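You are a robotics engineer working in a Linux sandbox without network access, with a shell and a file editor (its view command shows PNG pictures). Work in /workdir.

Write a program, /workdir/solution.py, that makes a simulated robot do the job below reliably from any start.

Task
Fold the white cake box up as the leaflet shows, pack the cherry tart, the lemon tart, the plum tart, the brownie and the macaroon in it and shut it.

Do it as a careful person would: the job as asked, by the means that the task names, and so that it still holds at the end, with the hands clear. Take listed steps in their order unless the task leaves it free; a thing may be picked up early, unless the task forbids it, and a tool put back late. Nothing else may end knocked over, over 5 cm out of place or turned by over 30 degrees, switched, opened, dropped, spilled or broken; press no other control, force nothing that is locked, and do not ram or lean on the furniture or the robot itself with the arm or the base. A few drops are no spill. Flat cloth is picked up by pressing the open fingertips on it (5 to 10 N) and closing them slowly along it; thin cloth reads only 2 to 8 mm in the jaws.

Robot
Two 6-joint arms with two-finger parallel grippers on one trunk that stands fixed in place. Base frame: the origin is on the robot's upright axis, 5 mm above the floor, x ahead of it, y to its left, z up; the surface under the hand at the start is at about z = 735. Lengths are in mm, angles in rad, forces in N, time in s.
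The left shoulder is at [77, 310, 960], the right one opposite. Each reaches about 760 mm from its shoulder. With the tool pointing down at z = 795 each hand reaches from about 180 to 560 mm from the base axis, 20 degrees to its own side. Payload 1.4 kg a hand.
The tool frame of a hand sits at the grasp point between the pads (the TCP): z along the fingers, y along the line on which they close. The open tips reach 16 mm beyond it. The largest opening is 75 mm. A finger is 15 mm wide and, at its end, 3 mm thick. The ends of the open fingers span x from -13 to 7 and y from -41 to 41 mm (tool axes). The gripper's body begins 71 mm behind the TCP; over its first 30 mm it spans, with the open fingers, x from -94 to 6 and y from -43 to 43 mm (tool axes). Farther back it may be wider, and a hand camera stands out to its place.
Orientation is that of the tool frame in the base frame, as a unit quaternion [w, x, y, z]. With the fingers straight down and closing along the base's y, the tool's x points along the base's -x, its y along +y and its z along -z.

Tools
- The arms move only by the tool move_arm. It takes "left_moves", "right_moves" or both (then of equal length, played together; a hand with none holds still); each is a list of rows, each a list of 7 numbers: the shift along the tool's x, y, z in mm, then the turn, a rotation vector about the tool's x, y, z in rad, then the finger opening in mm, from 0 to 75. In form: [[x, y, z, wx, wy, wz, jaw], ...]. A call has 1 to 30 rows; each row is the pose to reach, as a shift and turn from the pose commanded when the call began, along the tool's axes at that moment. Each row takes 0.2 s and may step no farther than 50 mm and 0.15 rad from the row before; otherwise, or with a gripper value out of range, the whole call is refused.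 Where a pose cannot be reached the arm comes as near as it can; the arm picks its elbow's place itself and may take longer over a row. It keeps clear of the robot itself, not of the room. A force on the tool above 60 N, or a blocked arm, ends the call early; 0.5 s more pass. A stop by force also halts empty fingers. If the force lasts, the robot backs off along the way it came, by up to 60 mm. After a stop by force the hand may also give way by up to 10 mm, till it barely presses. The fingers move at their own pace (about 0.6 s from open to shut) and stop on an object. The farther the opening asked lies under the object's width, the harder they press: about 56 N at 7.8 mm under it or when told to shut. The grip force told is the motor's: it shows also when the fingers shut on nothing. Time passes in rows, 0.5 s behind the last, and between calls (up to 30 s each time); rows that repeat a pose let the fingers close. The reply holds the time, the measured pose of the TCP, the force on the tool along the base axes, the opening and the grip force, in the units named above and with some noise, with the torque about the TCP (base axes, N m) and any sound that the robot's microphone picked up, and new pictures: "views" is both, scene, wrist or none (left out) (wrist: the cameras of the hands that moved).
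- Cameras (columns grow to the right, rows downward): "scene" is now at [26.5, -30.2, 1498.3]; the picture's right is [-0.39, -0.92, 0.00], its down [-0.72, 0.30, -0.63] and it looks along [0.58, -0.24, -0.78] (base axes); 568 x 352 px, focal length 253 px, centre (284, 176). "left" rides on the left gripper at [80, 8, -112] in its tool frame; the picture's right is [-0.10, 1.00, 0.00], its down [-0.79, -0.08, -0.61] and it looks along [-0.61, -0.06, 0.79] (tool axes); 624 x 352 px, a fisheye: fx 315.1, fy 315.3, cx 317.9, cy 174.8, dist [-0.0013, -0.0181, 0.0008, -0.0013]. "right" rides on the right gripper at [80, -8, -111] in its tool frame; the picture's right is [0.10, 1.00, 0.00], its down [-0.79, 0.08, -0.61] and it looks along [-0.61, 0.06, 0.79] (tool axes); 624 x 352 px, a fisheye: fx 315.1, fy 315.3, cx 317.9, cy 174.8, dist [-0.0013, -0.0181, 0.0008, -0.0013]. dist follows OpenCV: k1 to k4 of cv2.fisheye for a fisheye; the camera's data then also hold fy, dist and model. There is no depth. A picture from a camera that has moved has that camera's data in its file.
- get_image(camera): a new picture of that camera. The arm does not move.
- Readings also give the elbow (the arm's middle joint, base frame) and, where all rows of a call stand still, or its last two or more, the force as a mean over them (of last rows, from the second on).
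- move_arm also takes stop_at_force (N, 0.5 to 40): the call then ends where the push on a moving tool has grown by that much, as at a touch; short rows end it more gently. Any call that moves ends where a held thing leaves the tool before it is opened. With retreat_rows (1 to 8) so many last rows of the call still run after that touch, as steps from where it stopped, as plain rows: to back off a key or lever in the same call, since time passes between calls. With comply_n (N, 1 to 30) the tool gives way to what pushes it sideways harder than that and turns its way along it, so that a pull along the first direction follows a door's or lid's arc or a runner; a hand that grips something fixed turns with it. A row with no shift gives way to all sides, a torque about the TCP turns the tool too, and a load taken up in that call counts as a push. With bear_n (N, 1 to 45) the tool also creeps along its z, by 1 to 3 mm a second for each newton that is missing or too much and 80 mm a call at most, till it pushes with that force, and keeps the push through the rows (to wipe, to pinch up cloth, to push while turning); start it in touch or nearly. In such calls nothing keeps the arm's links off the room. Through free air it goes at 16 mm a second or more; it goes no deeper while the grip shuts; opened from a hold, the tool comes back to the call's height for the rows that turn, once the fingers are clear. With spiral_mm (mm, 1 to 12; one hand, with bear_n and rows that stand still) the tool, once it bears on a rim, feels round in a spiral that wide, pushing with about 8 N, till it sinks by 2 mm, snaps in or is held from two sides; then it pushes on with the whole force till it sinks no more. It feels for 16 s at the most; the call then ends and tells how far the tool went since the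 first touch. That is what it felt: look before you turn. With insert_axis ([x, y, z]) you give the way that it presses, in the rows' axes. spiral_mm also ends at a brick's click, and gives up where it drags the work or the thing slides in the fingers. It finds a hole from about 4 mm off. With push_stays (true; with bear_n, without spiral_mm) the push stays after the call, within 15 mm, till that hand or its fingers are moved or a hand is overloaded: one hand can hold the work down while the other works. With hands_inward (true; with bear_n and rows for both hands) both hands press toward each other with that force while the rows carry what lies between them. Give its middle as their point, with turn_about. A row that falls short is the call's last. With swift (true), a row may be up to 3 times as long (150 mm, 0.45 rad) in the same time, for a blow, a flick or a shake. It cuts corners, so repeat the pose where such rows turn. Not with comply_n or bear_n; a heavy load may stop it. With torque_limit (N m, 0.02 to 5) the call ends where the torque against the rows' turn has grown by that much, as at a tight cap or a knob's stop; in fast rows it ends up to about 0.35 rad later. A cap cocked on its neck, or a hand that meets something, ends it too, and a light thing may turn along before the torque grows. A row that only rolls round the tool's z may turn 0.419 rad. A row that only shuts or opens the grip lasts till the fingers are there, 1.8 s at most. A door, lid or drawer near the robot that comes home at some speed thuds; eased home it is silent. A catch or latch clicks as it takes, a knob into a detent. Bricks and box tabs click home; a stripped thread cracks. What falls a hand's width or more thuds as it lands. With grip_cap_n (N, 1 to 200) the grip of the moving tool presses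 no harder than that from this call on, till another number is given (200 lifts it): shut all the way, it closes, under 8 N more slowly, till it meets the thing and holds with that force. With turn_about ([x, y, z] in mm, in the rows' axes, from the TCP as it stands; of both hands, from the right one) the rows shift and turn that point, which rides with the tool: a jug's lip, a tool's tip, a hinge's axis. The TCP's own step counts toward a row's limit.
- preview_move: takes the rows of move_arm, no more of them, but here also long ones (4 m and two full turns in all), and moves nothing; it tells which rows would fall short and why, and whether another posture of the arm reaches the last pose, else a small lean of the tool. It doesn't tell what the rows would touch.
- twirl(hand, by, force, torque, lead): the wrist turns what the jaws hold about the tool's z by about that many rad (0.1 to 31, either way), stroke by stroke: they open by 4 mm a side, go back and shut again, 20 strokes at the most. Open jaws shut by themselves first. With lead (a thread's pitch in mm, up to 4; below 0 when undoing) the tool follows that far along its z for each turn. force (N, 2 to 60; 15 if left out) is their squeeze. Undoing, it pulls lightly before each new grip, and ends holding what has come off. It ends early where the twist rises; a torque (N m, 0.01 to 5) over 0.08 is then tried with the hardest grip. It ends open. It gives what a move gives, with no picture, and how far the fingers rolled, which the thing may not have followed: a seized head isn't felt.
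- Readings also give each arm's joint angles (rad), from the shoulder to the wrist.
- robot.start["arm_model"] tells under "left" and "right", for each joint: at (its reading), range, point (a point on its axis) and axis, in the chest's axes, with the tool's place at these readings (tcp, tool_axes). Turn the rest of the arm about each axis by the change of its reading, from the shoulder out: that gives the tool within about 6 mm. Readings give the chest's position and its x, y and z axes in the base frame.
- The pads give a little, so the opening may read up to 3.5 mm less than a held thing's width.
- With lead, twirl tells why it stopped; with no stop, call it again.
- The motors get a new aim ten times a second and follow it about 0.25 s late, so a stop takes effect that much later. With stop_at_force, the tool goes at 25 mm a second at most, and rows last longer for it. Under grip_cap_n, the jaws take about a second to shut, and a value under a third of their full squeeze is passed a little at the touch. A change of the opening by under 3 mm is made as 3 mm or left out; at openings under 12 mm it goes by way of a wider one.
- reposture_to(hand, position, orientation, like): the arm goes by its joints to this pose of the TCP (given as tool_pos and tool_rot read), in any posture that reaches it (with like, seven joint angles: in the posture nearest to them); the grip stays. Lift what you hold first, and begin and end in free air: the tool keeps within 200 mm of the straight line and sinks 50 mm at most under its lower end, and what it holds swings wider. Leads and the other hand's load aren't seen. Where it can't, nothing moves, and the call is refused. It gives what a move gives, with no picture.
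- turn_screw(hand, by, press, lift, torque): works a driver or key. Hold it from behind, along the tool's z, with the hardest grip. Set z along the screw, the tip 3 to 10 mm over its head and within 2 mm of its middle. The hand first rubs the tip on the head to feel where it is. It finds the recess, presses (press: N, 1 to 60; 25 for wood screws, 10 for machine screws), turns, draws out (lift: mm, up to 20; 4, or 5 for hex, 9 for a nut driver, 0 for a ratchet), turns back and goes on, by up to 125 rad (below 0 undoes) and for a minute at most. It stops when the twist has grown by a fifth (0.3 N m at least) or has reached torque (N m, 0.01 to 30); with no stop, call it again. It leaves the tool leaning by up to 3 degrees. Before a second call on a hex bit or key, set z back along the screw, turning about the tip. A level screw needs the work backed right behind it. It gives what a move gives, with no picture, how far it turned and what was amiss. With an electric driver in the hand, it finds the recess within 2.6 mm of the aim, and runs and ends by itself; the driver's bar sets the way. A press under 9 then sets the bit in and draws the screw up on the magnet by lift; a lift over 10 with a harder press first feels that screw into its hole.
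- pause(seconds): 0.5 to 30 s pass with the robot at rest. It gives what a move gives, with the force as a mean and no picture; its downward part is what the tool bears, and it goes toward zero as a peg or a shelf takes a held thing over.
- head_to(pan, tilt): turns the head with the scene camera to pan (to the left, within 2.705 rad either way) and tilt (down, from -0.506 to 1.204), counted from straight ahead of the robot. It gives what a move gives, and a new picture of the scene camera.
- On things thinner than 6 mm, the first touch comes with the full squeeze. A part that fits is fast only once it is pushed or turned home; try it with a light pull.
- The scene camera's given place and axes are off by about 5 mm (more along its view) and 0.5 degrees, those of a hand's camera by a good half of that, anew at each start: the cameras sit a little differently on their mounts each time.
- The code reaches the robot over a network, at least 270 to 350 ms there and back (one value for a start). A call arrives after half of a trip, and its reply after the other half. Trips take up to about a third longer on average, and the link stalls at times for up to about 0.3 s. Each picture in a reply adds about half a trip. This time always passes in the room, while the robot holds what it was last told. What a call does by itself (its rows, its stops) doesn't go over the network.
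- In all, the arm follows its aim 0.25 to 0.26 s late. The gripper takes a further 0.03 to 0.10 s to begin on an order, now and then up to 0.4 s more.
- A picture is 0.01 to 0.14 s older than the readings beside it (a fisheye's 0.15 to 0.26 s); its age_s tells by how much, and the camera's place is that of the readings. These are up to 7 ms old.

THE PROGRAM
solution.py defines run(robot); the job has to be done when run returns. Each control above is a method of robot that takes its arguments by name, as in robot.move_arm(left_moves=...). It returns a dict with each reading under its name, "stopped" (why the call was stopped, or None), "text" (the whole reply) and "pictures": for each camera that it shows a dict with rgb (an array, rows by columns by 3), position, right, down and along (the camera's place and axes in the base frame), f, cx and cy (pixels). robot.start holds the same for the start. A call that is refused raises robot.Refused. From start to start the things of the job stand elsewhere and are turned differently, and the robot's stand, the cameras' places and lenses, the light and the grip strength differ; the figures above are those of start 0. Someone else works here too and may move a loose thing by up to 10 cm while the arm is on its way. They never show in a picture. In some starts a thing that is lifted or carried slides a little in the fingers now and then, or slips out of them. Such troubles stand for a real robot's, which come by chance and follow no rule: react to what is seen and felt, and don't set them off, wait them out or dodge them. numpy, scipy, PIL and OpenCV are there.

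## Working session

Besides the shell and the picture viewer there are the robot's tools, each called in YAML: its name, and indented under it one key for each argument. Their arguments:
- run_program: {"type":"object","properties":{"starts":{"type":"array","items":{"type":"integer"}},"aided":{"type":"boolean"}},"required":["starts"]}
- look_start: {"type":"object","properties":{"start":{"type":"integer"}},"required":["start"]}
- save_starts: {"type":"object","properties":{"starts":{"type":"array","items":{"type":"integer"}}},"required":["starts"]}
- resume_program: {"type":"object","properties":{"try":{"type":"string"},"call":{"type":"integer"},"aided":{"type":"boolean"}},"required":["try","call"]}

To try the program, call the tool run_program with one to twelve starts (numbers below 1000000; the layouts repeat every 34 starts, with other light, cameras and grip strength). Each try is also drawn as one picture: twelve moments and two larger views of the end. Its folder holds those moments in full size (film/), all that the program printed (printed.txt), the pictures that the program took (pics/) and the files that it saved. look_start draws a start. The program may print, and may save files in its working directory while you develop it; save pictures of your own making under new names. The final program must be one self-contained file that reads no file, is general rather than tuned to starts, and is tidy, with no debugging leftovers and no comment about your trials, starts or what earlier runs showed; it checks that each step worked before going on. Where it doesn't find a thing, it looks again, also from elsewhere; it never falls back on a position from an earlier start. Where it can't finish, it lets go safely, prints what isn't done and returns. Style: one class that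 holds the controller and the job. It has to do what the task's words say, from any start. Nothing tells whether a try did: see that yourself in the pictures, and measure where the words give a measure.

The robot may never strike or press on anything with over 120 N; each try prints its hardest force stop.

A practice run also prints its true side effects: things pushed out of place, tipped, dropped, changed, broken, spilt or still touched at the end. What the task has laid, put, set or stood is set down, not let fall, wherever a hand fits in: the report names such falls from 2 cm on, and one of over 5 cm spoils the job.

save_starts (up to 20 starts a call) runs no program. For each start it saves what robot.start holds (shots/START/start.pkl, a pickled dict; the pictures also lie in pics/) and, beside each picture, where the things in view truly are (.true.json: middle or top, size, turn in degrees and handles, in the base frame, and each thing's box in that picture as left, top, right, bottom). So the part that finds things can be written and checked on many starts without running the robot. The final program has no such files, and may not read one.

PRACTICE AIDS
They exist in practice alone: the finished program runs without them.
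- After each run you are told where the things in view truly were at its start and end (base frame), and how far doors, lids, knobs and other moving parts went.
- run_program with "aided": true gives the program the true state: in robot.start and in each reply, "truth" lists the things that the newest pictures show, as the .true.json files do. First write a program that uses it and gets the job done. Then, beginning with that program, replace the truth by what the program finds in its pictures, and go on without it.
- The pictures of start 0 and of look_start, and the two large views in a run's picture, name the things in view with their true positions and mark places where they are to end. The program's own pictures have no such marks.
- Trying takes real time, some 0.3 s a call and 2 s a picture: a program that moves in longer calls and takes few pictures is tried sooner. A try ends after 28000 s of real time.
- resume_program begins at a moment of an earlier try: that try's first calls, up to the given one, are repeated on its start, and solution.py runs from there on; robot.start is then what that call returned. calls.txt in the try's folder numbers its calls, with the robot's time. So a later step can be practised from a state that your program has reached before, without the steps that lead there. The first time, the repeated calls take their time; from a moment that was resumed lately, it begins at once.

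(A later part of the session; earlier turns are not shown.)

run_program:
  starts: [33,34,36,19,41,3,8,10,11,12,13,15]
  aided: true

```text
start 33: the program ran to its end; ended at 1124 s after 286 calls; force stops 0; side effects: none; picture: runs/131_start33/film.png
truly, at the start (base frame, mm): white cake box middle [479.0, -208.0, 740.0], turned 158.0 degrees; cherry tart middle [729.0, 100.0, 761.0], turned 14.0 degrees; white cake box inside top [479.0, -209.0, 742.0], turned 158.0 degrees; lemon tart middle [651.0, 82.0, 761.0], turned 51.0 degrees; plum tart middle [573.0, 64.0, 761.0], turned 88.0 degrees; brownie middle [677.0, 164.0, 763.0], turned 22.0 degrees; macaroon middle [589.0, 144.0, 763.0], turned 14.0 degrees; white cake box right side middle [371.0, -163.0, 740.0], turned to 0.0 degrees (shut 90.0, open 0.0); white cake box right front ear middle [413.0, -63.0, 740.0], turned to 0.0 degrees (shut 90.0, open 0.0); white cake box right back ear middle [331.0, -262.0, 740.0], turned to 0.0 degrees (shut 90.0, open 0.0); white cake box front wall middle [520.0, -109.0, 740.0], turned to -0.0 degrees (shut 90.0, open 0.0); white cake box wall top middle [529.0, -87.0, 740.0], turned to -0.0 degrees (shut 90.0, open 0.0); white cake box inner wall middle [538.0, -65.0, 740.0], turned to 0.0 degrees (shut 90.0, open 0.0); white cake box back wall middle [438.0, -307.0, 740.0], turned to -0.0 degrees (shut 90.0, open 0.0); white cake box right lid wing middle [299.0, -363.0, 740.0], turned to 0.0 degrees (shut 90.0, open 0.0); white cake box lid middle [399.0, -401.0, 740.0], turned to 0.0 degrees (shut 90.0, open 0.0)
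truly, at the end (base frame, mm): white cake box middle [428.0, -100.0, 740.0], turned 173.0 degrees; white cake box inside top [428.0, -102.0, 742.0], turned 173.0 degrees; white cake box right back ear middle [345.0, -174.0, 761.0], turned to 89.3 degrees (shut 90.0, open 0.0); white cake box back wall middle [417.0, -187.0, 761.0], turned to 87.1 degrees (shut 90.0, open 0.0)
truly, parts that move: white cake box right side turns from 90 (shut) to 0 (open) degrees: 0 at the start, 0 to 148.5 on the way, 89.5 at the end; white cake box right front ear turns from 90 (shut) to 0 (open) degrees: 0 at the start, -27.9 to 141.1 on the way, 89.5 at the end; white cake box right back ear turns from 90 (shut) to 0 (open) degrees: 0 at the start, -27.9 to 172 on the way, 89.3 at the end; white cake box front wall turns from 90 (shut) to 0 (open) degrees: -0 at the start, -0.1 to 90.6 on the way, 89.3 at the end; white cake box wall top turns from 90 (shut) to 0 (open) degrees: -0 at the start, -0.1 to 116 on the way, 91.8 at the end; white cake box inner wall turns from 90 (shut) to 0 (open) degrees: 0 at the start, -1.2 to 108.5 on the way, 87.3 at the end; white cake box back wall turns from 90 (shut) to 0 (open) degrees: -0 at the start, -0.5 to 90.8 on the way, 87.1 at the end; white cake box right lid wing turns from 90 (shut) to 0 (open) degrees: 0 at the start, 0 to 161.8 on the way, 90.1 at the end
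The box is folded, packed and shut.

start 34: the program ran to its end; ended at 1275 s after 286 calls; force stops 0; side effects: none; picture: runs/131_start34/film.png
truly, at the start (base frame, mm): white cake box middle [455.0, -252.0, 736.0], turned 179.0 degrees; cherry tart middle [754.0, 150.0, 758.0], turned 83.0 degrees; white cake box inside top [455.0, -254.0, 738.0], turned 179.0 degrees; lemon tart middle [743.0, 71.0, 758.0], turned 120.0 degrees; plum tart middle [731.0, -8.0, 758.0], turned 157.0 degrees; brownie middle [675.0, 125.0, 759.0], turned 91.0 degrees; macaroon middle [663.0, 36.0, 759.0], turned 83.0 degrees; white cake box right side middle [338.0, -250.0, 736.0], turned to 0.0 degrees (shut 90.0, open 0.0); white cake box right front ear middle [340.0, -141.0, 736.0], turned to 0.0 degrees (shut 90.0, open 0.0); white cake box front wall middle [457.0, -145.0, 736.0], turned to -0.0 degrees (shut 90.0, open 0.0); white cake box wall top middle [458.0, -121.0, 736.0], turned to -0.0 degrees (shut 90.0, open 0.0); white cake box inner wall middle [458.0, -98.0, 736.0], turned to 0.0 degrees (shut 90.0, open 0.0); white cake box right back ear middle [336.0, -356.0, 736.0], turned to 0.0 degrees (shut 90.0, open 0.0); white cake box back wall middle [453.0, -359.0, 736.0], turned to -0.0 degrees (shut 90.0, open 0.0); white cake box left side middle [572.0, -255.0, 736.0], turned to 0.0 degrees (shut 90.0, open 0.0); white cake box left front ear middle [574.0, -146.0, 736.0], turned to 0.0 degrees (shut 90.0, open 0.0)
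truly, at the end (base frame, mm): white cake box middle [457.0, -160.0, 736.0], turned -175.0 degrees; cherry tart middle [509.0, -194.0, 749.0], turned 68.0 degrees; white cake box inside top [457.0, -162.0, 738.0], turned -175.0 degrees; lemon tart middle [505.0, -124.0, 749.0], turned 60.0 degrees; plum tart middle [731.0, -8.0, 758.0], turned 157.0 degrees; brownie middle [675.0, 125.0, 759.0], turned 91.0 degrees; macaroon middle [663.0, 36.0, 759.0], turned 83.0 degrees; white cake box right lid wing middle [380.0, -357.0, 810.0], turned to 89.4 degrees (shut 90.0, open 0.0); white cake box lid flap middle [479.0, -426.0, 849.0], turned to 60.3 degrees (shut 90.0, open 0.0); white cake box lid middle [473.0, -354.0, 794.0], turned to -0.6 degrees (shut 90.0, open 0.0); white cake box right back ear middle [390.0, -249.0, 757.0], turned to 89.0 degrees (shut 90.0, open 0.0); white cake box left lid wing middle [564.0, -341.0, 810.0], turned to 90.5 degrees (shut 90.0, open 0.0); white cake box back wall middle [465.0, -264.0, 746.0], turned to 28.6 degrees (shut 90.0, open 0.0); white cake box right side middle [360.0, -168.0, 757.0], turned to 89.4 degrees (shut 90.0, open 0.0)
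truly, parts that move: white cake box right side turns from 90 (shut) to 0 (open) degrees: 0 at the start, 0 to 142.1 on the way, 89.4 at the end; white cake box right front ear turns from 90 (shut) to 0 (open) degrees: 0 at the start, -17.3 to 147.5 on the way, 89.5 at the end; white cake box front wall turns from 90 (shut) to 0 (open) degrees: -0 at the start, -0.1 to 95 on the way, 89.3 at the end; white cake box wall top turns from 90 (shut) to 0 (open) degrees: -0 at the start, -0.1 to 126.5 on the way, 92.2 at the end; white cake box inner wall turns from 90 (shut) to 0 (open) degrees: 0 at the start, -0.8 to 109.1 on the way, 86.8 at the end; white cake box right back ear turns from 90 (shut) to 0 (open) degrees: 0 at the start, -17.3 to 172 on the way, 89 at the end; white cake box back wall turns from 90 (shut) to 0 (open) degrees: -0 at the start, -0.4 to 70.7 on the way, 28.6 at the end; white cake box left side turns from 90 (shut) to 0 (open) degrees: 0 at the start, 0 to 143.6 on the way, 89.3 at the end
Not done: pack the plum tart, pack the brownie, pack the macaroon, shut the lid.

start 36: the program ran to its end; ended at 1146 s after 282 calls; force stops 0; side effects: none; picture: runs/131_start36/film.png
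truly, at the start (base frame, mm): white cake box middle [365.0, -83.0, 747.0], turned -158.0 degrees; cherry tart middle [521.0, 304.0, 768.0], turned 77.0 degrees; white cake box inside top [366.0, -84.0, 748.0], turned -158.0 degrees; lemon tart middle [503.0, 226.0, 768.0], turned 114.0 degrees; plum tart middle [484.0, 148.0, 768.0], turned 151.0 degrees; brownie middle [440.0, 286.0, 769.0], turned 85.0 degrees; macaroon middle [419.0, 199.0, 770.0], turned 77.0 degrees; white cake box right side middle [257.0, -127.0, 747.0], turned to 0.0 degrees (shut 90.0, open 0.0); white cake box right front ear middle [216.0, -26.0, 747.0], turned to 0.0 degrees (shut 90.0, open 0.0); white cake box front wall middle [325.0, 17.0, 747.0], turned to -0.0 degrees (shut 90.0, open 0.0); white cake box wall top middle [316.0, 39.0, 747.0], turned to -0.0 degrees (shut 90.0, open 0.0); white cake box inner wall middle [307.0, 60.0, 747.0], turned to 0.0 degrees (shut 90.0, open 0.0); white cake box right back ear middle [297.0, -225.0, 747.0], turned to 0.0 degrees (shut 90.0, open 0.0); white cake box back wall middle [406.0, -182.0, 747.0], turned to -0.0 degrees (shut 90.0, open 0.0); white cake box left side middle [474.0, -39.0, 747.0], turned to 0.0 degrees (shut 90.0, open 0.0); white cake box left front ear middle [433.0, 62.0, 747.0], turned to 0.0 degrees (shut 90.0, open 0.0)
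truly, at the end (base frame, mm): white cake box middle [420.0, -76.0, 747.0], turned -174.0 degrees; white cake box inside top [420.0, -78.0, 748.0], turned -174.0 degrees; white cake box right back ear middle [355.0, -166.0, 767.0], turned to 89.3 degrees (shut 90.0, open 0.0); cooling board middle [466.0, 234.0, 751.0], turned 167.0 degrees; white cake box back wall middle [429.0, -163.0, 768.0], turned to 87.1 degrees (shut 90.0, open 0.0)
truly, parts that move: white cake box right side turns from 90 (shut) to 0 (open) degrees: 0 at the start, 0 to 145.5 on the way, 89.6 at the end; white cake box right front ear turns from 90 (shut) to 0 (open) degrees: 0 at the start, -21.3 to 147.7 on the way, 89.5 at the end; white cake box front wall turns from 90 (shut) to 0 (open) degrees: -0 at the start, -0.1 to 89.8 on the way, 89.3 at the end; white cake box wall top turns from 90 (shut) to 0 (open) degrees: -0 at the start, -0 to 124.8 on the way, 90.9 at the end; white cake box inner wall turns from 90 (shut) to 0 (open) degrees: 0 at the start, -1.2 to 109 on the way, 88.2 at the end; white cake box right back ear turns from 90 (shut) to 0 (open) degrees: 0 at the start, -21.6 to 171.8 on the way, 89.3 at the end; white cake box back wall turns from 90 (shut) to 0 (open) degrees: -0 at the start, -0.1 to 90.8 on the way, 87.1 at the end; white cake box left side turns from 90 (shut) to 0 (open) degrees: 0 at the start, 0 to 144.6 on the way, 89.9 at the end
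The box is folded, packed and shut.

start 19: the program ran to its end; ended at 1240 s after 295 calls; force stops 0; side effects: none; picture: runs/131_start19/film.png
truly, at the start (base frame, mm): white cake box middle [480.0, -255.0, 745.0], turned 159.0 degrees; cherry tart middle [415.0, 105.0, 767.0], turned -130.0 degrees; white cake box inside top [479.0, -257.0, 747.0], turned 159.0 degrees; lemon tart middle [467.0, 166.0, 767.0], turned -93.0 degrees; plum tart middle [520.0, 226.0, 767.0], turned -56.0 degrees; brownie middle [495.0, 84.0, 768.0], turned -122.0 degrees; macaroon middle [554.0, 152.0, 768.0], turned -130.0 degrees; white cake box right front ear middle [410.0, -111.0, 745.0], turned to 0.0 degrees (shut 90.0, open 0.0); white cake box right side middle [371.0, -213.0, 745.0], turned to 0.0 degrees (shut 90.0, open 0.0); cooling board middle [496.0, 142.0, 750.0], turned -40.0 degrees; white cake box right back ear middle [332.0, -312.0, 745.0], turned to 0.0 degrees (shut 90.0, open 0.0); white cake box front wall middle [519.0, -155.0, 745.0], turned to -0.0 degrees (shut 90.0, open 0.0); white cake box wall top middle [528.0, -133.0, 745.0], turned to -0.0 degrees (shut 90.0, open 0.0); white cake box inner wall middle [536.0, -111.0, 745.0], turned to 0.0 degrees (shut 90.0, open 0.0); white cake box back wall middle [441.0, -355.0, 745.0], turned to -0.0 degrees (shut 90.0, open 0.0); white cake box right lid wing middle [303.0, -414.0, 745.0], turned to 0.0 degrees (shut 90.0, open 0.0)
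truly, at the end (base frame, mm): white cake box middle [421.0, -93.0, 745.0], turned -177.0 degrees; white cake box inside top [421.0, -95.0, 747.0], turned -177.0 degrees; white cake box right back ear middle [352.0, -181.0, 766.0], turned to 89.3 degrees (shut 90.0, open 0.0); white cake box back wall middle [425.0, -181.0, 766.0], turned to 87.1 degrees (shut 90.0, open 0.0); white cake box right lid wing middle [329.0, -103.0, 768.0], turned to 88.4 degrees (shut 90.0, open 0.0); white cake box right side middle [324.0, -99.0, 766.0], turned to 89.5 degrees (shut 90.0, open 0.0)
truly, parts that move: white cake box right front ear turns from 90 (shut) to 0 (open) degrees: 0 at the start, -32.2 to 145.4 on the way, 89.5 at the end; white cake box right side turns from 90 (shut) to 0 (open) degrees: 0 at the start, 0 to 149.5 on the way, 89.5 at the end; white cake box right back ear turns from 90 (shut) to 0 (open) degrees: 0 at the start, -32.3 to 172 on the way, 89.3 at the end; white cake box front wall turns from 90 (shut) to 0 (open) degrees: -0 at the start, -0.3 to 89.8 on the way, 89.3 at the end; white cake box wall top turns from 90 (shut) to 0 (open) degrees: -0 at the start, -0 to 125 on the way, 91.1 at the end; white cake box inner wall turns from 90 (shut) to 0 (open) degrees: 0 at the start, -1.1 to 109.4 on the way, 87.9 at the end; white cake box back wall turns from 90 (shut) to 0 (open) degrees: -0 at the start, -0.3 to 90.8 on the way, 87.1 at the end; white cake box right lid wing turns from 90 (shut) to 0 (open) degrees: 0 at the start, 0 to 162.6 on the way, 88.4 at the end
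The box is folded, packed and shut.

start 41: the program ran to its end; ended at 1245 s after 308 calls; force stops 0; side effects: none; picture: runs/131_start41/film.png
truly, at the start (base frame, mm): white cake box middle [479.0, -308.0, 739.0], turned 160.0 degrees; cherry tart middle [716.0, 109.0, 760.0], turned 78.0 degrees; white cake box inside top [478.0, -309.0, 740.0], turned 160.0 degrees; lemon tart middle [697.0, 31.0, 760.0], turned 115.0 degrees; plum tart middle [679.0, -47.0, 760.0], turned 152.0 degrees; brownie middle [635.0, 91.0, 761.0], turned 86.0 degrees; macaroon middle [615.0, 3.0, 762.0], turned 78.0 degrees; white cake box right side middle [369.0, -267.0, 739.0], turned to 0.0 degrees (shut 90.0, open 0.0); white cake box right front ear middle [407.0, -165.0, 739.0], turned to 0.0 degrees (shut 90.0, open 0.0); white cake box front wall middle [516.0, -207.0, 739.0], turned to -0.0 degrees (shut 90.0, open 0.0); white cake box right back ear middle [332.0, -367.0, 739.0], turned to 0.0 degrees (shut 90.0, open 0.0); white cake box wall top middle [524.0, -185.0, 739.0], turned to -0.0 degrees (shut 90.0, open 0.0); white cake box inner wall middle [533.0, -163.0, 739.0], turned to 0.0 degrees (shut 90.0, open 0.0); white cake box back wall middle [441.0, -408.0, 739.0], turned to -0.0 degrees (shut 90.0, open 0.0); white cake box left side middle [588.0, -349.0, 739.0], turned to 0.0 degrees (shut 90.0, open 0.0); white cake box right lid wing middle [304.0, -469.0, 739.0], turned to 0.0 degrees (shut 90.0, open 0.0)
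truly, at the end (base frame, mm): white cake box middle [431.0, -106.0, 739.0], turned -176.0 degrees; white cake box inside top [431.0, -108.0, 740.0], turned -176.0 degrees; white cake box right back ear middle [364.0, -194.0, 759.0], turned to 89.5 degrees (shut 90.0, open 0.0); white cake box back wall middle [437.0, -194.0, 759.0], turned to 88.0 degrees (shut 90.0, open 0.0); white cake box right lid wing middle [339.0, -117.0, 761.0], turned to 89.0 degrees (shut 90.0, open 0.0)
truly, parts that move: white cake box right side turns from 90 (shut) to 0 (open) degrees: 0 at the start, 0 to 144.9 on the way, 89.9 at the end; white cake box right front ear turns from 90 (shut) to 0 (open) degrees: 0 at the start, -20.4 to 150.5 on the way, 89.5 at the end; white cake box front wall turns from 90 (shut) to 0 (open) degrees: -0 at the start, -0.2 to 91.9 on the way, 89.3 at the end; white cake box right back ear turns from 90 (shut) to 0 (open) degrees: 0 at the start, -20.6 to 172 on the way, 89.5 at the end; white cake box wall top turns from 90 (shut) to 0 (open) degrees: -0 at the start, -0 to 125.4 on the way, 91.1 at the end; white cake box inner wall turns from 90 (shut) to 0 (open) degrees: 0 at the start, -1.1 to 109.7 on the way, 87.9 at the end; white cake box back wall turns from 90 (shut) to 0 (open) degrees: -0 at the start, -0.5 to 90.7 on the way, 88 at the end; white cake box left side turns from 90 (shut) to 0 (open) degrees: 0 at the start, 0 to 148.2 on the way, 89.4 at the end
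The box is folded, packed and shut.

start 3: the program ran to its end; ended at 1290 s after 326 calls; force stops 0; side effects: none; picture: runs/131_start3/film.png
truly, at the start (base frame, mm): white cake box middle [359.0, -301.0, 733.0], turned -158.0 degrees; cherry tart middle [356.0, 164.0, 754.0], turned 152.0 degrees; white cake box inside top [360.0, -302.0, 734.0], turned -158.0 degrees; lemon tart middle [426.0, 126.0, 754.0], turned -171.0 degrees; plum tart middle [496.0, 88.0, 754.0], turned -134.0 degrees; brownie middle [352.0, 82.0, 755.0], turned 160.0 degrees; macaroon middle [431.0, 39.0, 756.0], turned 152.0 degrees; cooling board middle [409.0, 94.0, 737.0], turned -118.0 degrees; white cake box inner wall middle [301.0, -158.0, 733.0], turned to 0.0 degrees (shut 90.0, open 0.0); white cake box wall top middle [310.0, -179.0, 733.0], turned to 0.0 degrees (shut 90.0, open 0.0); white cake box front wall middle [319.0, -202.0, 733.0], turned to -0.1 degrees (shut 90.0, open 0.0); white cake box right front ear middle [210.0, -244.0, 733.0], turned to -0.0 degrees (shut 90.0, open 0.0); white cake box left front ear middle [426.0, -156.0, 733.0], turned to -0.0 degrees (shut 90.0, open 0.0); white cake box right side middle [251.0, -345.0, 733.0], turned to -0.0 degrees (shut 90.0, open 0.0); white cake box left side middle [468.0, -257.0, 733.0], turned to -0.0 degrees (shut 90.0, open 0.0); white cake box back wall middle [400.0, -400.0, 733.0], turned to -0.0 degrees (shut 90.0, open 0.0)
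truly, at the end (base frame, mm): white cake box middle [424.0, -154.0, 733.0], turned -174.0 degrees; white cake box inside top [424.0, -156.0, 734.0], turned -174.0 degrees; white cake box back wall middle [434.0, -241.0, 753.0], turned to 87.1 degrees (shut 90.0, open 0.0); white cake box right lid wing middle [333.0, -169.0, 755.0], turned to 89.3 degrees (shut 90.0, open 0.0); white cake box right side middle [329.0, -165.0, 753.0], turned to 91.7 degrees (shut 90.0, open 0.0); white cake box lid middle [425.0, -161.0, 770.0], turned to 95.2 degrees (shut 90.0, open 0.0)
truly, parts that move: white cake box inner wall turns from 90 (shut) to 0 (open) degrees: 0 at the start, -1.2 to 107.8 on the way, 88.2 at the end; white cake box wall top turns from 90 (shut) to 0 (open) degrees: 0 at the start, -0.1 to 125.3 on the way, 90.9 at the end; white cake box front wall turns from 90 (shut) to 0 (open) degrees: -0.1 at the start, -0.1 to 91.2 on the way, 89.3 at the end; white cake box right front ear turns from 90 (shut) to 0 (open) degrees: -0 at the start, -15.7 to 145 on the way, 89.5 at the end; white cake box left front ear turns from 90 (shut) to 0 (open) degrees: -0 at the start, -17.7 to 151.8 on the way, 89.5 at the end; white cake box right side turns from 90 (shut) to 0 (open) degrees: -0 at the start, -0 to 141.6 on the way, 91.7 at the end; white cake box left side turns from 90 (shut) to 0 (open) degrees: -0 at the start, -0 to 142.4 on the way, 91.4 at the end; white cake box back wall turns from 90 (shut) to 0 (open) degrees: -0 at the start, -0.5 to 90.7 on the way, 87.1 at the end
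The box is folded, packed and shut.

start 8: the program ran to its end; ended at 1310 s after 335 calls; force stops 0; side effects: none; picture: runs/131_start8/film.png
truly, at the start (base frame, mm): white cake box middle [514.0, -183.0, 751.0], turned 151.0 degrees; cherry tart middle [535.0, 235.0, 772.0], turned 88.0 degrees; white cake box inside top [514.0, -184.0, 752.0], turned 151.0 degrees; lemon tart middle [531.0, 155.0, 772.0], turned 125.0 degrees; plum tart middle [527.0, 75.0, 772.0], turned 162.0 degrees; brownie middle [459.0, 203.0, 773.0], turned 96.0 degrees; macaroon middle [454.0, 113.0, 774.0], turned 88.0 degrees; white cake box right side middle [412.0, -126.0, 751.0], turned to 0.0 degrees (shut 90.0, open 0.0); white cake box right back ear middle [361.0, -220.0, 751.0], turned to 0.0 degrees (shut 90.0, open 0.0); white cake box right front ear middle [465.0, -31.0, 751.0], turned to 0.0 degrees (shut 90.0, open 0.0); white cake box right lid wing middle [318.0, -316.0, 751.0], turned to 0.0 degrees (shut 90.0, open 0.0); white cake box back wall middle [463.0, -277.0, 751.0], turned to -0.0 degrees (shut 90.0, open 0.0); white cake box front wall middle [566.0, -89.0, 751.0], turned to -0.0 degrees (shut 90.0, open 0.0); white cake box wall top middle [578.0, -68.0, 751.0], turned to -0.0 degrees (shut 90.0, open 0.0); cooling board middle [494.0, 157.0, 755.0], turned 178.0 degrees; white cake box inner wall middle [589.0, -48.0, 751.0], turned to 0.0 degrees (shut 90.0, open 0.0)
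truly, at the end (base frame, mm): white cake box middle [423.0, -107.0, 751.0], turned -176.0 degrees; white cake box inside top [423.0, -108.0, 752.0], turned -176.0 degrees; white cake box right back ear middle [356.0, -195.0, 771.0], turned to 89.3 degrees (shut 90.0, open 0.0); white cake box back wall middle [429.0, -194.0, 771.0], turned to 87.1 degrees (shut 90.0, open 0.0); white cake box right lid wing middle [331.0, -118.0, 773.0], turned to 88.6 degrees (shut 90.0, open 0.0); white cake box right side middle [327.0, -113.0, 771.0], turned to 89.8 degrees (shut 90.0, open 0.0)
truly, parts that move: white cake box right side turns from 90 (shut) to 0 (open) degrees: 0 at the start, 0 to 141.5 on the way, 89.8 at the end; white cake box right back ear turns from 90 (shut) to 0 (open) degrees: 0 at the start, -15.7 to 172 on the way, 89.3 at the end; white cake box right front ear turns from 90 (shut) to 0 (open) degrees: 0 at the start, -15.7 to 148.8 on the way, 89.5 at the end; white cake box right lid wing turns from 90 (shut) to 0 (open) degrees: 0 at the start, 0 to 161.4 on the way, 88.6 at the end; white cake box back wall turns from 90 (shut) to 0 (open) degrees: -0 at the start, -0.1 to 90.7 on the way, 87.1 at the end; white cake box front wall turns from 90 (shut) to 0 (open) degrees: -0 at the start, -0.1 to 89.9 on the way, 89.3 at the end; white cake box wall top turns from 90 (shut) to 0 (open) degrees: -0 at the start, -0 to 123.8 on the way, 94.7 at the end; white cake box inner wall turns from 90 (shut) to 0 (open) degrees: 0 at the start, -1.2 to 110.1 on the way, 84.3 at the end
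The box is folded, packed and shut.

start 10: the program ran to its end; ended at 1227 s after 300 calls; force stops 0; side effects: none; picture: runs/131_start10/film.png
truly, at the start (base frame, mm): white cake box middle [452.0, -123.0, 748.0], turned 157.0 degrees; cherry tart middle [595.0, 181.0, 769.0], turned 13.0 degrees; white cake box inside top [451.0, -125.0, 749.0], turned 157.0 degrees; lemon tart middle [517.0, 164.0, 769.0], turned 50.0 degrees; plum tart middle [439.0, 146.0, 769.0], turned 87.0 degrees; brownie middle [544.0, 246.0, 770.0], turned 21.0 degrees; macaroon middle [456.0, 226.0, 771.0], turned 13.0 degrees; white cake box right side middle [344.0, -78.0, 748.0], turned to 0.0 degrees (shut 90.0, open 0.0); white cake box right back ear middle [303.0, -176.0, 748.0], turned to 0.0 degrees (shut 90.0, open 0.0); cooling board middle [509.0, 200.0, 752.0], turned 103.0 degrees; white cake box right front ear middle [386.0, 22.0, 748.0], turned to 0.0 degrees (shut 90.0, open 0.0); white cake box right lid wing middle [271.0, -277.0, 748.0], turned to 0.0 degrees (shut 90.0, open 0.0); white cake box back wall middle [410.0, -222.0, 748.0], turned to -0.0 degrees (shut 90.0, open 0.0); white cake box front wall middle [493.0, -24.0, 748.0], turned to -0.0 degrees (shut 90.0, open 0.0); white cake box lid middle [371.0, -316.0, 748.0], turned to -0.0 degrees (shut 90.0, open 0.0); white cake box wall top middle [503.0, -2.0, 748.0], turned to -0.0 degrees (shut 90.0, open 0.0)
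truly, at the end (base frame, mm): white cake box middle [426.0, -78.0, 748.0], turned -175.0 degrees; white cake box inside top [426.0, -80.0, 749.0], turned -175.0 degrees; white cake box right back ear middle [360.0, -167.0, 768.0], turned to 89.3 degrees (shut 90.0, open 0.0); white cake box back wall middle [434.0, -165.0, 768.0], turned to 87.5 degrees (shut 90.0, open 0.0); cooling board middle [509.0, 200.0, 752.0], turned 103.0 degrees
truly, parts that move: white cake box right side turns from 90 (shut) to 0 (open) degrees: 0 at the start, 0 to 143.6 on the way, 89.5 at the end; white cake box right back ear turns from 90 (shut) to 0 (open) degrees: 0 at the start, -21.1 to 172 on the way, 89.3 at the end; white cake box right front ear turns from 90 (shut) to 0 (open) degrees: 0 at the start, -21.1 to 143.6 on the way, 89.5 at the end; white cake box right lid wing turns from 90 (shut) to 0 (open) degrees: 0 at the start, 0 to 164.9 on the way, 89.8 at the end; white cake box back wall turns from 90 (shut) to 0 (open) degrees: -0 at the start, -0.2 to 90.7 on the way, 87.5 at the end; white cake box front wall turns from 90 (shut) to 0 (open) degrees: -0 at the start, -0.1 to 90.7 on the way, 89.3 at the end; white cake box lid turns from 90 (shut) to 0 (open) degrees: -0 at the start, -1.1 to 94.9 on the way, 94.9 at the end; white cake box wall top turns from 90 (shut) to 0 (open) degrees: -0 at the start, -0.1 to 123.2 on the way, 91 at the end
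The box is folded, packed and shut.

start 11: the program ran to its end; ended at 1242 s after 299 calls; force stops 0; side effects: macaroon broken; picture: runs/131_start11/film.png
truly, at the start (base frame, mm): white cake box middle [515.0, -235.0, 741.0], turned 164.0 degrees; cherry tart middle [423.0, 113.0, 763.0], turned -157.0 degrees; white cake box inside top [514.0, -236.0, 743.0], turned 164.0 degrees; lemon tart middle [497.0, 143.0, 763.0], turned -120.0 degrees; plum tart middle [571.0, 173.0, 763.0], turned -83.0 degrees; brownie middle [484.0, 58.0, 764.0], turned -149.0 degrees; macaroon middle [567.0, 91.0, 764.0], turned -157.0 degrees; white cake box right side middle [402.0, -203.0, 741.0], turned to -0.0 degrees (shut 90.0, open 0.0); white cake box right front ear middle [432.0, -98.0, 741.0], turned to -0.0 degrees (shut 90.0, open 0.0); white cake box right back ear middle [373.0, -305.0, 741.0], turned to 0.0 degrees (shut 90.0, open 0.0); white cake box front wall middle [544.0, -131.0, 741.0], turned to -0.0 degrees (shut 90.0, open 0.0); white cake box wall top middle [550.0, -108.0, 741.0], turned to 0.0 degrees (shut 90.0, open 0.0); white cake box inner wall middle [557.0, -86.0, 741.0], turned to 0.0 degrees (shut 90.0, open 0.0); white cake box back wall middle [485.0, -338.0, 741.0], turned to 0.0 degrees (shut 90.0, open 0.0); white cake box right lid wing middle [353.0, -409.0, 741.0], turned to 0.0 degrees (shut 90.0, open 0.0); cooling board middle [511.0, 109.0, 746.0], turned -67.0 degrees
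truly, at the end (base frame, mm): white cake box middle [445.0, -112.0, 741.0], turned -174.0 degrees; white cake box inside top [445.0, -113.0, 743.0], turned -174.0 degrees; white cake box right back ear middle [381.0, -203.0, 762.0], turned to 89.3 degrees (shut 90.0, open 0.0); white cake box back wall middle [454.0, -199.0, 762.0], turned to 87.7 degrees (shut 90.0, open 0.0); white cake box right lid wing middle [354.0, -126.0, 763.0], turned to 89.8 degrees (shut 90.0, open 0.0); white cake box right side middle [349.0, -122.0, 762.0], turned to 89.5 degrees (shut 90.0, open 0.0)
truly, parts that move: white cake box right side turns from 90 (shut) to 0 (open) degrees: -0 at the start, -0 to 141.7 on the way, 89.5 at the end; white cake box right front ear turns from 90 (shut) to 0 (open) degrees: -0 at the start, -16.2 to 135.3 on the way, 89.5 at the end; white cake box right back ear turns from 90 (shut) to 0 (open) degrees: 0 at the start, -16.2 to 172 on the way, 89.3 at the end; white cake box front wall turns from 90 (shut) to 0 (open) degrees: -0 at the start, -0.1 to 89.8 on the way, 89.3 at the end; white cake box wall top turns from 90 (shut) to 0 (open) degrees: 0 at the start, -0.1 to 121.9 on the way, 90.5 at the end; white cake box inner wall turns from 90 (shut) to 0 (open) degrees: 0 at the start, -1.1 to 109.7 on the way, 88.6 at the end; white cake box back wall turns from 90 (shut) to 0 (open) degrees: 0 at the start, -0.1 to 90.8 on the way, 87.7 at the end; white cake box right lid wing turns from 90 (shut) to 0 (open) degrees: 0 at the start, 0 to 164.2 on the way, 89.8 at the end
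The box is folded, packed and shut.

start 12: the program ran to its end; ended at 1147 s after 283 calls; force stops 0; side effects: none; picture: runs/131_start12/film.png
truly, at the start (base frame, mm): white cake box middle [457.0, -122.0, 743.0], turned 158.0 degrees; cherry tart middle [433.0, 292.0, 765.0], turned 67.0 degrees; white cake box inside top [456.0, -124.0, 745.0], turned 158.0 degrees; lemon tart middle [400.0, 219.0, 765.0], turned 104.0 degrees; plum tart middle [368.0, 146.0, 765.0], turned 141.0 degrees; brownie middle [350.0, 290.0, 766.0], turned 75.0 degrees; macaroon middle [314.0, 208.0, 766.0], turned 67.0 degrees; cooling board middle [366.0, 234.0, 748.0], turned 157.0 degrees; white cake box right side middle [348.0, -79.0, 743.0], turned to 0.0 degrees (shut 90.0, open 0.0); white cake box right back ear middle [309.0, -178.0, 743.0], turned to 0.0 degrees (shut 90.0, open 0.0); white cake box right front ear middle [388.0, 22.0, 743.0], turned to 0.0 degrees (shut 90.0, open 0.0); white cake box back wall middle [417.0, -222.0, 743.0], turned to -0.0 degrees (shut 90.0, open 0.0); white cake box right lid wing middle [278.0, -279.0, 743.0], turned to 0.0 degrees (shut 90.0, open 0.0); white cake box front wall middle [496.0, -23.0, 743.0], turned to -0.0 degrees (shut 90.0, open 0.0); white cake box wall top middle [505.0, 0.0, 743.0], turned to -0.0 degrees (shut 90.0, open 0.0); white cake box inner wall middle [514.0, 21.0, 743.0], turned to 0.0 degrees (shut 90.0, open 0.0)
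truly, at the end (base frame, mm): white cake box middle [415.0, -80.0, 743.0], turned -175.0 degrees; white cake box inside top [415.0, -82.0, 745.0], turned -175.0 degrees; cooling board middle [366.0, 234.0, 748.0], turned 157.0 degrees; white cake box right back ear middle [349.0, -169.0, 764.0], turned to 89.3 degrees (shut 90.0, open 0.0); white cake box back wall middle [423.0, -167.0, 764.0], turned to 87.5 degrees (shut 90.0, open 0.0)
truly, parts that move: white cake box right side turns from 90 (shut) to 0 (open) degrees: 0 at the start, 0 to 142.1 on the way, 89.5 at the end; white cake box right back ear turns from 90 (shut) to 0 (open) degrees: 0 at the start, -17.3 to 171.5 on the way, 89.3 at the end; white cake box right front ear turns from 90 (shut) to 0 (open) degrees: 0 at the start, -17.3 to 147.6 on the way, 89.5 at the end; white cake box back wall turns from 90 (shut) to 0 (open) degrees: -0 at the start, -0.1 to 90.9 on the way, 87.5 at the end; white cake box right lid wing turns from 90 (shut) to 0 (open) degrees: 0 at the start, 0 to 165 on the way, 90.3 at the end; white cake box front wall turns from 90 (shut) to 0 (open) degrees: -0 at the start, -0.1 to 91.1 on the way, 89.3 at the end; white cake box wall top turns from 90 (shut) to 0 (open) degrees: -0 at the start, -0.1 to 122 on the way, 91.6 at the end; white cake box inner wall turns from 90 (shut) to 0 (open) degrees: 0 at the start, -1.2 to 107 on the way, 87.6 at the end
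The box is folded, packed and shut.

start 13: the program ran to its end; ended at 1194 s after 291 calls; force stops 1, the hardest at 60 N; side effects: none; picture: runs/131_start13/film.png
truly, at the start (base frame, mm): white cake box middle [376.0, -135.0, 747.0], turned -179.0 degrees; cherry tart middle [300.0, 186.0, 768.0], turned -110.0 degrees; white cake box inside top [376.0, -137.0, 748.0], turned -179.0 degrees; lemon tart middle [328.0, 261.0, 768.0], turned -73.0 degrees; plum tart middle [356.0, 336.0, 768.0], turned -36.0 degrees; brownie middle [383.0, 194.0, 769.0], turned -102.0 degrees; macaroon middle [414.0, 279.0, 770.0], turned -110.0 degrees; white cake box right front ear middle [258.0, -28.0, 747.0], turned to 0.0 degrees (shut 90.0, open 0.0); white cake box front wall middle [375.0, -28.0, 747.0], turned to -0.0 degrees (shut 90.0, open 0.0); white cake box wall top middle [374.0, -4.0, 747.0], turned to -0.0 degrees (shut 90.0, open 0.0); white cake box inner wall middle [374.0, 19.0, 747.0], turned to 0.0 degrees (shut 90.0, open 0.0); white cake box right side middle [259.0, -137.0, 747.0], turned to 0.0 degrees (shut 90.0, open 0.0); cooling board middle [363.0, 249.0, 751.0], turned -20.0 degrees; white cake box left front ear middle [492.0, -25.0, 747.0], turned to 0.0 degrees (shut 90.0, open 0.0); white cake box right back ear middle [260.0, -243.0, 747.0], turned to 0.0 degrees (shut 90.0, open 0.0); white cake box back wall middle [377.0, -243.0, 747.0], turned to -0.0 degrees (shut 90.0, open 0.0)
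truly, at the end (base frame, mm): white cake box middle [422.0, -74.0, 747.0], turned -175.0 degrees; white cake box inside top [422.0, -75.0, 748.0], turned -175.0 degrees; cooling board middle [363.0, 249.0, 751.0], turned -20.0 degrees; white cake box right back ear middle [356.0, -163.0, 767.0], turned to 89.5 degrees (shut 90.0, open 0.0); white cake box back wall middle [430.0, -160.0, 767.0], turned to 89.2 degrees (shut 90.0, open 0.0)
truly, parts that move: white cake box right front ear turns from 90 (shut) to 0 (open) degrees: 0 at the start, -16.7 to 147.4 on the way, 89.5 at the end; white cake box front wall turns from 90 (shut) to 0 (open) degrees: -0 at the start, -0.1 to 91.3 on the way, 89.3 at the end; white cake box wall top turns from 90 (shut) to 0 (open) degrees: -0 at the start, -0 to 124 on the way, 82.2 at the end; white cake box inner wall turns from 90 (shut) to 0 (open) degrees: 0 at the start, -1.2 to 109.3 on the way, 96.7 at the end; white cake box right side turns from 90 (shut) to 0 (open) degrees: 0 at the start, 0 to 142 on the way, 89.3 at the end; white cake box left front ear turns from 90 (shut) to 0 (open) degrees: 0 at the start, -15.4 to 147.1 on the way, 89.5 at the end; white cake box right back ear turns from 90 (shut) to 0 (open) degrees: 0 at the start, -16.6 to 172 on the way, 89.5 at the end; white cake box back wall turns from 90 (shut) to 0 (open) degrees: -0 at the start, -0.1 to 90.7 on the way, 89.2 at the end
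The box is folded, packed and shut.

start 15: the program ran to its end; ended at 1163 s after 287 calls; force stops 0; side effects: none; picture: runs/131_start15/film.png
truly, at the start (base frame, mm): white cake box middle [378.0, -174.0, 751.0], turned 145.0 degrees; cherry tart middle [509.0, 173.0, 772.0], turned 37.0 degrees; white cake box inside top [377.0, -175.0, 752.0], turned 145.0 degrees; lemon tart middle [444.0, 126.0, 772.0], turned 74.0 degrees; plum tart middle [380.0, 78.0, 772.0], turned 111.0 degrees; brownie middle [436.0, 212.0, 773.0], turned 45.0 degrees; macaroon middle [363.0, 158.0, 774.0], turned 37.0 degrees; white cake box right side middle [282.0, -107.0, 751.0], turned to 0.0 degrees (shut 90.0, open 0.0); white cake box right back ear middle [221.0, -194.0, 751.0], turned to 0.0 degrees (shut 90.0, open 0.0); white cake box right front ear middle [345.0, -18.0, 751.0], turned to 0.0 degrees (shut 90.0, open 0.0); white cake box back wall middle [316.0, -262.0, 751.0], turned to -0.0 degrees (shut 90.0, open 0.0); white cake box front wall middle [439.0, -86.0, 751.0], turned to -0.0 degrees (shut 90.0, open 0.0); white cake box wall top middle [453.0, -67.0, 751.0], turned to -0.0 degrees (shut 90.0, open 0.0); cooling board middle [422.0, 155.0, 755.0], turned 127.0 degrees; white cake box inner wall middle [467.0, -47.0, 751.0], turned to 0.0 degrees (shut 90.0, open 0.0); white cake box left side middle [474.0, -241.0, 751.0], turned to 0.0 degrees (shut 90.0, open 0.0)
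truly, at the end (base frame, mm): white cake box inside top [427.0, -76.0, 752.0], turned -176.0 degrees; white cake box back wall middle [433.0, -162.0, 771.0], turned to 87.2 degrees (shut 90.0, open 0.0); cooling board middle [421.0, 155.0, 755.0], turned 127.0 degrees
truly, parts that move: white cake box right side turns from 90 (shut) to 0 (open) degrees: 0 at the start, 0 to 143.5 on the way, 89.5 at the end; white cake box right back ear turns from 90 (shut) to 0 (open) degrees: 0 at the start, -18.1 to 172 on the way, 89.5 at the end; white cake box right front ear turns from 90 (shut) to 0 (open) degrees: 0 at the start, -18.1 to 149.6 on the way, 89.5 at the end; white cake box back wall turns from 90 (shut) to 0 (open) degrees: -0 at the start, -0.3 to 90.7 on the way, 87.2 at the end; white cake box front wall turns from 90 (shut) to 0 (open) degrees: -0 at the start, -0.1 to 90 on the way, 89.3 at the end; white cake box wall top turns from 90 (shut) to 0 (open) degrees: -0 at the start, -0 to 128.3 on the way, 91.6 at the end; white cake box inner wall turns from 90 (shut) to 0 (open) degrees: 0 at the start, -1 to 101.2 on the way, 87.5 at the end; white cake box left side turns from 90 (shut) to 0 (open) degrees: 0 at the start, 0 to 146 on the way, 89.5 at the end
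The box is folded, packed and shut.
```

```bash
cd /workdir; W=200 dev/sm.sh 131 | grep -v heard | grep -v '^The box'; python3 dev/mac.py '131*' 2>&1 | tail -30
```

```text
== 131_start10: slides 4
111 FAIL the right arm cannot reach a pose ['fold_flap:1190', 'unbend:2134', 'unbend:1174', 'move:440', 'aims:425']
201 FAIL the back wall did not come up ['raise_back:1478']
300 END t 1226 cpu 103
== 131_start11: slides 4
299 END t 1241 cpu 138
== 131_start12: slides 3
211 FAIL the lemon tart is not where it was ['pack:1863', 'take:1847', 'find_near:2156', 'find_near:1739']
283 END t 1146 cpu 121
== 131_start13: slides 3
126 !! stopped in row 14 (left hand): the force on the tool passed its limit at 60 level_inner_wall
126 FAIL a move ended early (stopped in row 14 (left hand): the force on the tool passed its limit at 60 N (the reading ['double_wall:1424', 'roll_down:1341', 'level_inner_wall:1329', 'move:467']
291 END t 1194 cpu 109
== 131_start15: slides 4
287 END t 1162 cpu 150
== 131_start19: slides 4
295 END t 1240 cpu 142
== 131_start3: slides 4
252 FAIL the lemon tart is not where it was ['pack:1863', 'take:1847', 'find_near:2156', 'find_near:1739']
326 END t 1289 cpu 137
== 131_start33: slides 3
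286 END t 1123 cpu 93
== 131_start34: slides 3
131 FAIL the inner wall jams on the ears ['double_wall:1424', 'roll_down:1355']
219 !! stopped in row 13 (left hand): the arm was blocked (hand on something outsi hold_down
219 FAIL a move ended early (stopped in row 13 (left hand): the arm was blocked (hand on something outside); the comman ['raise_back:1470', 'hold_down:1209', 'move:467']
274 FAIL no hand gets at the plum tart ['pack:1863', 'take:1835']
279 FAIL the arms do not reach ['make_room:2140', 'make_room:1652']
282 FAIL there is no place at which the arms reach the box ['make_room:2140', 'make_room:1647', 'drag:2144', 'drag:1584']
285 FAIL the arms do not reach ['make_room:2140', 'make_room:1652']
286 END t 1275 cpu 413
Not done: pack the plum tart, pack the brownie, pack the macaroon, shut the lid.
== 131_start36: slides 3
282 END t 1146 cpu 108
== 131_start41: slides 4
257 FAIL the plum tart is not where it was ['pack:1877', 'find_near:2156', 'find_near:1739']
308 END t 1245 cpu 137
== 131_start8: slides 4
161 FAIL there is no clear way for the right hand ['double_wall:1426', 'lift_off:1217', 'park:604', 'travel:598', 'route:593']
335 END t 1310 cpu 155
131_start19 247 plum tart tip-goal [ 0.6 -0.9  1.1] tip-est [ 0.6 -0.9 13.2] level 9.1 w 37.3 g 2.1 next 37.3 1.8 False [46.0, 46.0, 22.0]
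131_start19 258 brownie tip-goal [ 0.4 -0.2 -0.4] tip-est [ 0.4 -0.2 12.7] level 6.1 w 36.0 g 4.9 next 36.0 4.7 False [40.0, 40.0, 24.0]
131_start19 270 macaroon tip-goal [ 0.9 -0.8  1.3] tip-est [ 1.4 -0.7  8.7] level 13.3 w 39.4 g 1.8 next 39.4 1.6 False [42.0, 42.0, 25.0]
131_start3 245 cherry tart tip-goal [-1.6 -0.3 -0.9] tip-est [ 0.1 -1.6 13.1] level 7.9 w 41.5 g 2.9 next 41.5 2.8 False [46.0, 46.0, 22.0]
131_start3 266 lemon tart tip-goal [ 0.3 -0.7  0.2] tip-est [-0.1 -1.4 10.5] level 24.4 w 41.5 g 2.4 next 41.5 3.2 False [46.0, 46.0, 22.0]
131_start3 278 plum tart tip-goal [-1.   0.6 -0.8] tip-est [-2.1  0.5 10.2] level 7.2 w 38.8 g 5.7 next 38.8 5.2 False [46.0, 46.0, 22.0]
131_start3 291 brownie tip-goal [ 0.1  1.3 -0.5] tip-est [-0.2  1.8 11.7] level 6.3 w 33.7 g 2.8 next 33.7 2.1 False [40.0, 40.0, 24.0]
131_start3 303 macaroon tip-goal [-0.8  2.  -1.6] tip-est [-2.6  3.6  5.4] level 13.1 w 39.4 g 6.6 next 39.4 6.0 False [42.0, 42.0, 25.0]
131_start33 217 cherry tart tip-goal [-1.   0.9 -0.6] tip-est [-10.2   8.7  13.1] level 5.5 w 43.5 g 3.3 next 43.5 3.3 False [46.0, 46.0, 22.0]
131_start33 228 lemon tart tip-goal [ 0.  -0.6 -0.2] tip-est [ 0.  -0.6 12.7] level 10.9 w 44.9 g 1.2 next 44.9 2.4 False [46.0, 46.0, 22.0]
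131_start33 240 plum tart tip-goal [1.  0.1 0.2] tip-est [ 0.9  0.5 11. ] level 9.0 w 42.2 g 6.4 next 42.2 6.7 False [46.0, 46.0, 22.0]
131_start33 252 brownie tip-goal [-0.8  0.7 -0.7] tip-est [-1.1  1.6 14.8] level 5.9 w 36.6 g 2.2 next 36.6 1.7 False [40.0, 40.0, 24.0]
131_start33 262 macaroon tip-goal [ 0.1 -1.   0.9] tip-est [ 0.1 -1.   9.9] level 12.0 w 40.8 g 1.8 next 40.8 2.1 False [42.0, 42.0, 25.0]
131_start34 252 cherry tart tip-goal [ 0.3 -0.3  0.3] tip-est [ 0.1  1.1 13.9] level 7.2 w 38.6 g 1.9 next 38.6 2.1 False [46.0, 46.0, 22.0]
131_start34 266 lemon tart tip-goal [ 0.1 -0.8 -1.3] tip-est [-0.2  0.2 14.5] level 8.6 w 36.5 g 4.2 next 36.5 4.0 False [46.0, 46.0, 22.0]
131_start36 212 cherry tart tip-goal [-1.  -0.5 -0.3] tip-est [-1.  -0.5 11.7] level 9.1 w 38.9 g 3.5 next 38.9 3.0 False [46.0, 46.0, 22.0]
131_start36 223 lemon tart tip-goal [-1.4  0.2 -0.7] tip-est [-1.4  0.2 11.4] level 12.0 w 41.2 g 1.8 next 41.2 2.3 False [46.0, 46.0, 22.0]
131_start36 235 plum tart tip-goal [ 0.5  1.4 -0.2] tip-est [-0.3  1.8  9.9] level 9.1 w 41.2 g 2.1 next 41.2 1.5 False [46.0, 46.0, 22.0]
131_start36 247 brownie tip-goal [0.9 0.1 0.2] tip-est [ 0.7  0.8 12.7] level 6.3 w 33.9 g 3.4 next 33.9 3.4 False [40.0, 40.0, 24.0]
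131_start36 259 macaroon tip-goal [-1.2  0.3 -0.6] tip-est [-1.  -0.1  6.6] level 13.3 w 38.6 g 3.4 next 38.6 3.3 False [42.0, 42.0, 25.0]
131_start41 226 cherry tart tip-goal [ 0.7 -0.7  3.1] tip-est [-0.3 -0.7 14.4] level 6.3 w 37.6 g 2.8 next 37.6 3.0 False [46.0, 46.0, 22.0]
131_start41 240 lemon tart tip-goal [ 1.8 -0.5  3.2] tip-est [ 3.2  0.4 18.3] level 9.3 w 36.7 g 3.7 next 36.7 4.0 False [46.0, 46.0, 22.0]
131_start41 254 plum tart tip-goal [2.6 0.3 2.3] tip-est [ 0.1 -0.3 15. ] level 11.3 w 38.5 g 1.8 next 38.5 1.9 False [46.0, 46.0, 22.0]
131_start41 272 brownie tip-goal [ 0.8  0.9 -0. ] tip-est [-0.7  0.2 11.8] level 5.7 w 37.9 g 4.9 next 37.9 4.9 False [40.0, 40.0, 24.0]
131_start41 285 macaroon tip-goal [-0.8 -0.7  0.8] tip-est [-0.7 -0.6  8.3] level 12.9 w 39.4 g 2.5 next 39.4 2.6 False [42.0, 42.0, 25.0]
131_start8 269 cherry tart tip-goal [-0.6 -0.4 -0.1] tip-est [-0.5 -0.1 11.1] level 8.4 w 37.2 g 2.7 next 37.2 3.1 False [46.0, 46.0, 22.0]
131_start8 280 lemon tart tip-goal [-0.8 -0.2 -0.3] tip-est [-0.8 -0.2 11.7] level 10.5 w 35.4 g 3.4 next 35.4 4.3 False [46.0, 46.0, 22.0]
131_start8 292 plum tart tip-goal [-0.4 -0.5  0.9] tip-est [-1.3 -1.5 11.5] level 9.1 w 38.7 g 1.3 next 38.7 2.1 False [46.0, 46.0, 22.0]
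131_start8 302 brownie tip-goal [-1.1  0.7  0.3] tip-est [-1.1  0.7 13.4] level 6.3 w 33.3 g 2.3 next 33.3 2.6 False [40.0, 40.0, 24.0]
131_start8 313 macaroon tip-goal [ 0.1 -0.9  0.8] tip-est [ 1.2 -0.6  8.3] level 13.3 w 39.9 g 4.3 next 39.9 4.1 False [42.0, 42.0, 25.0]
```

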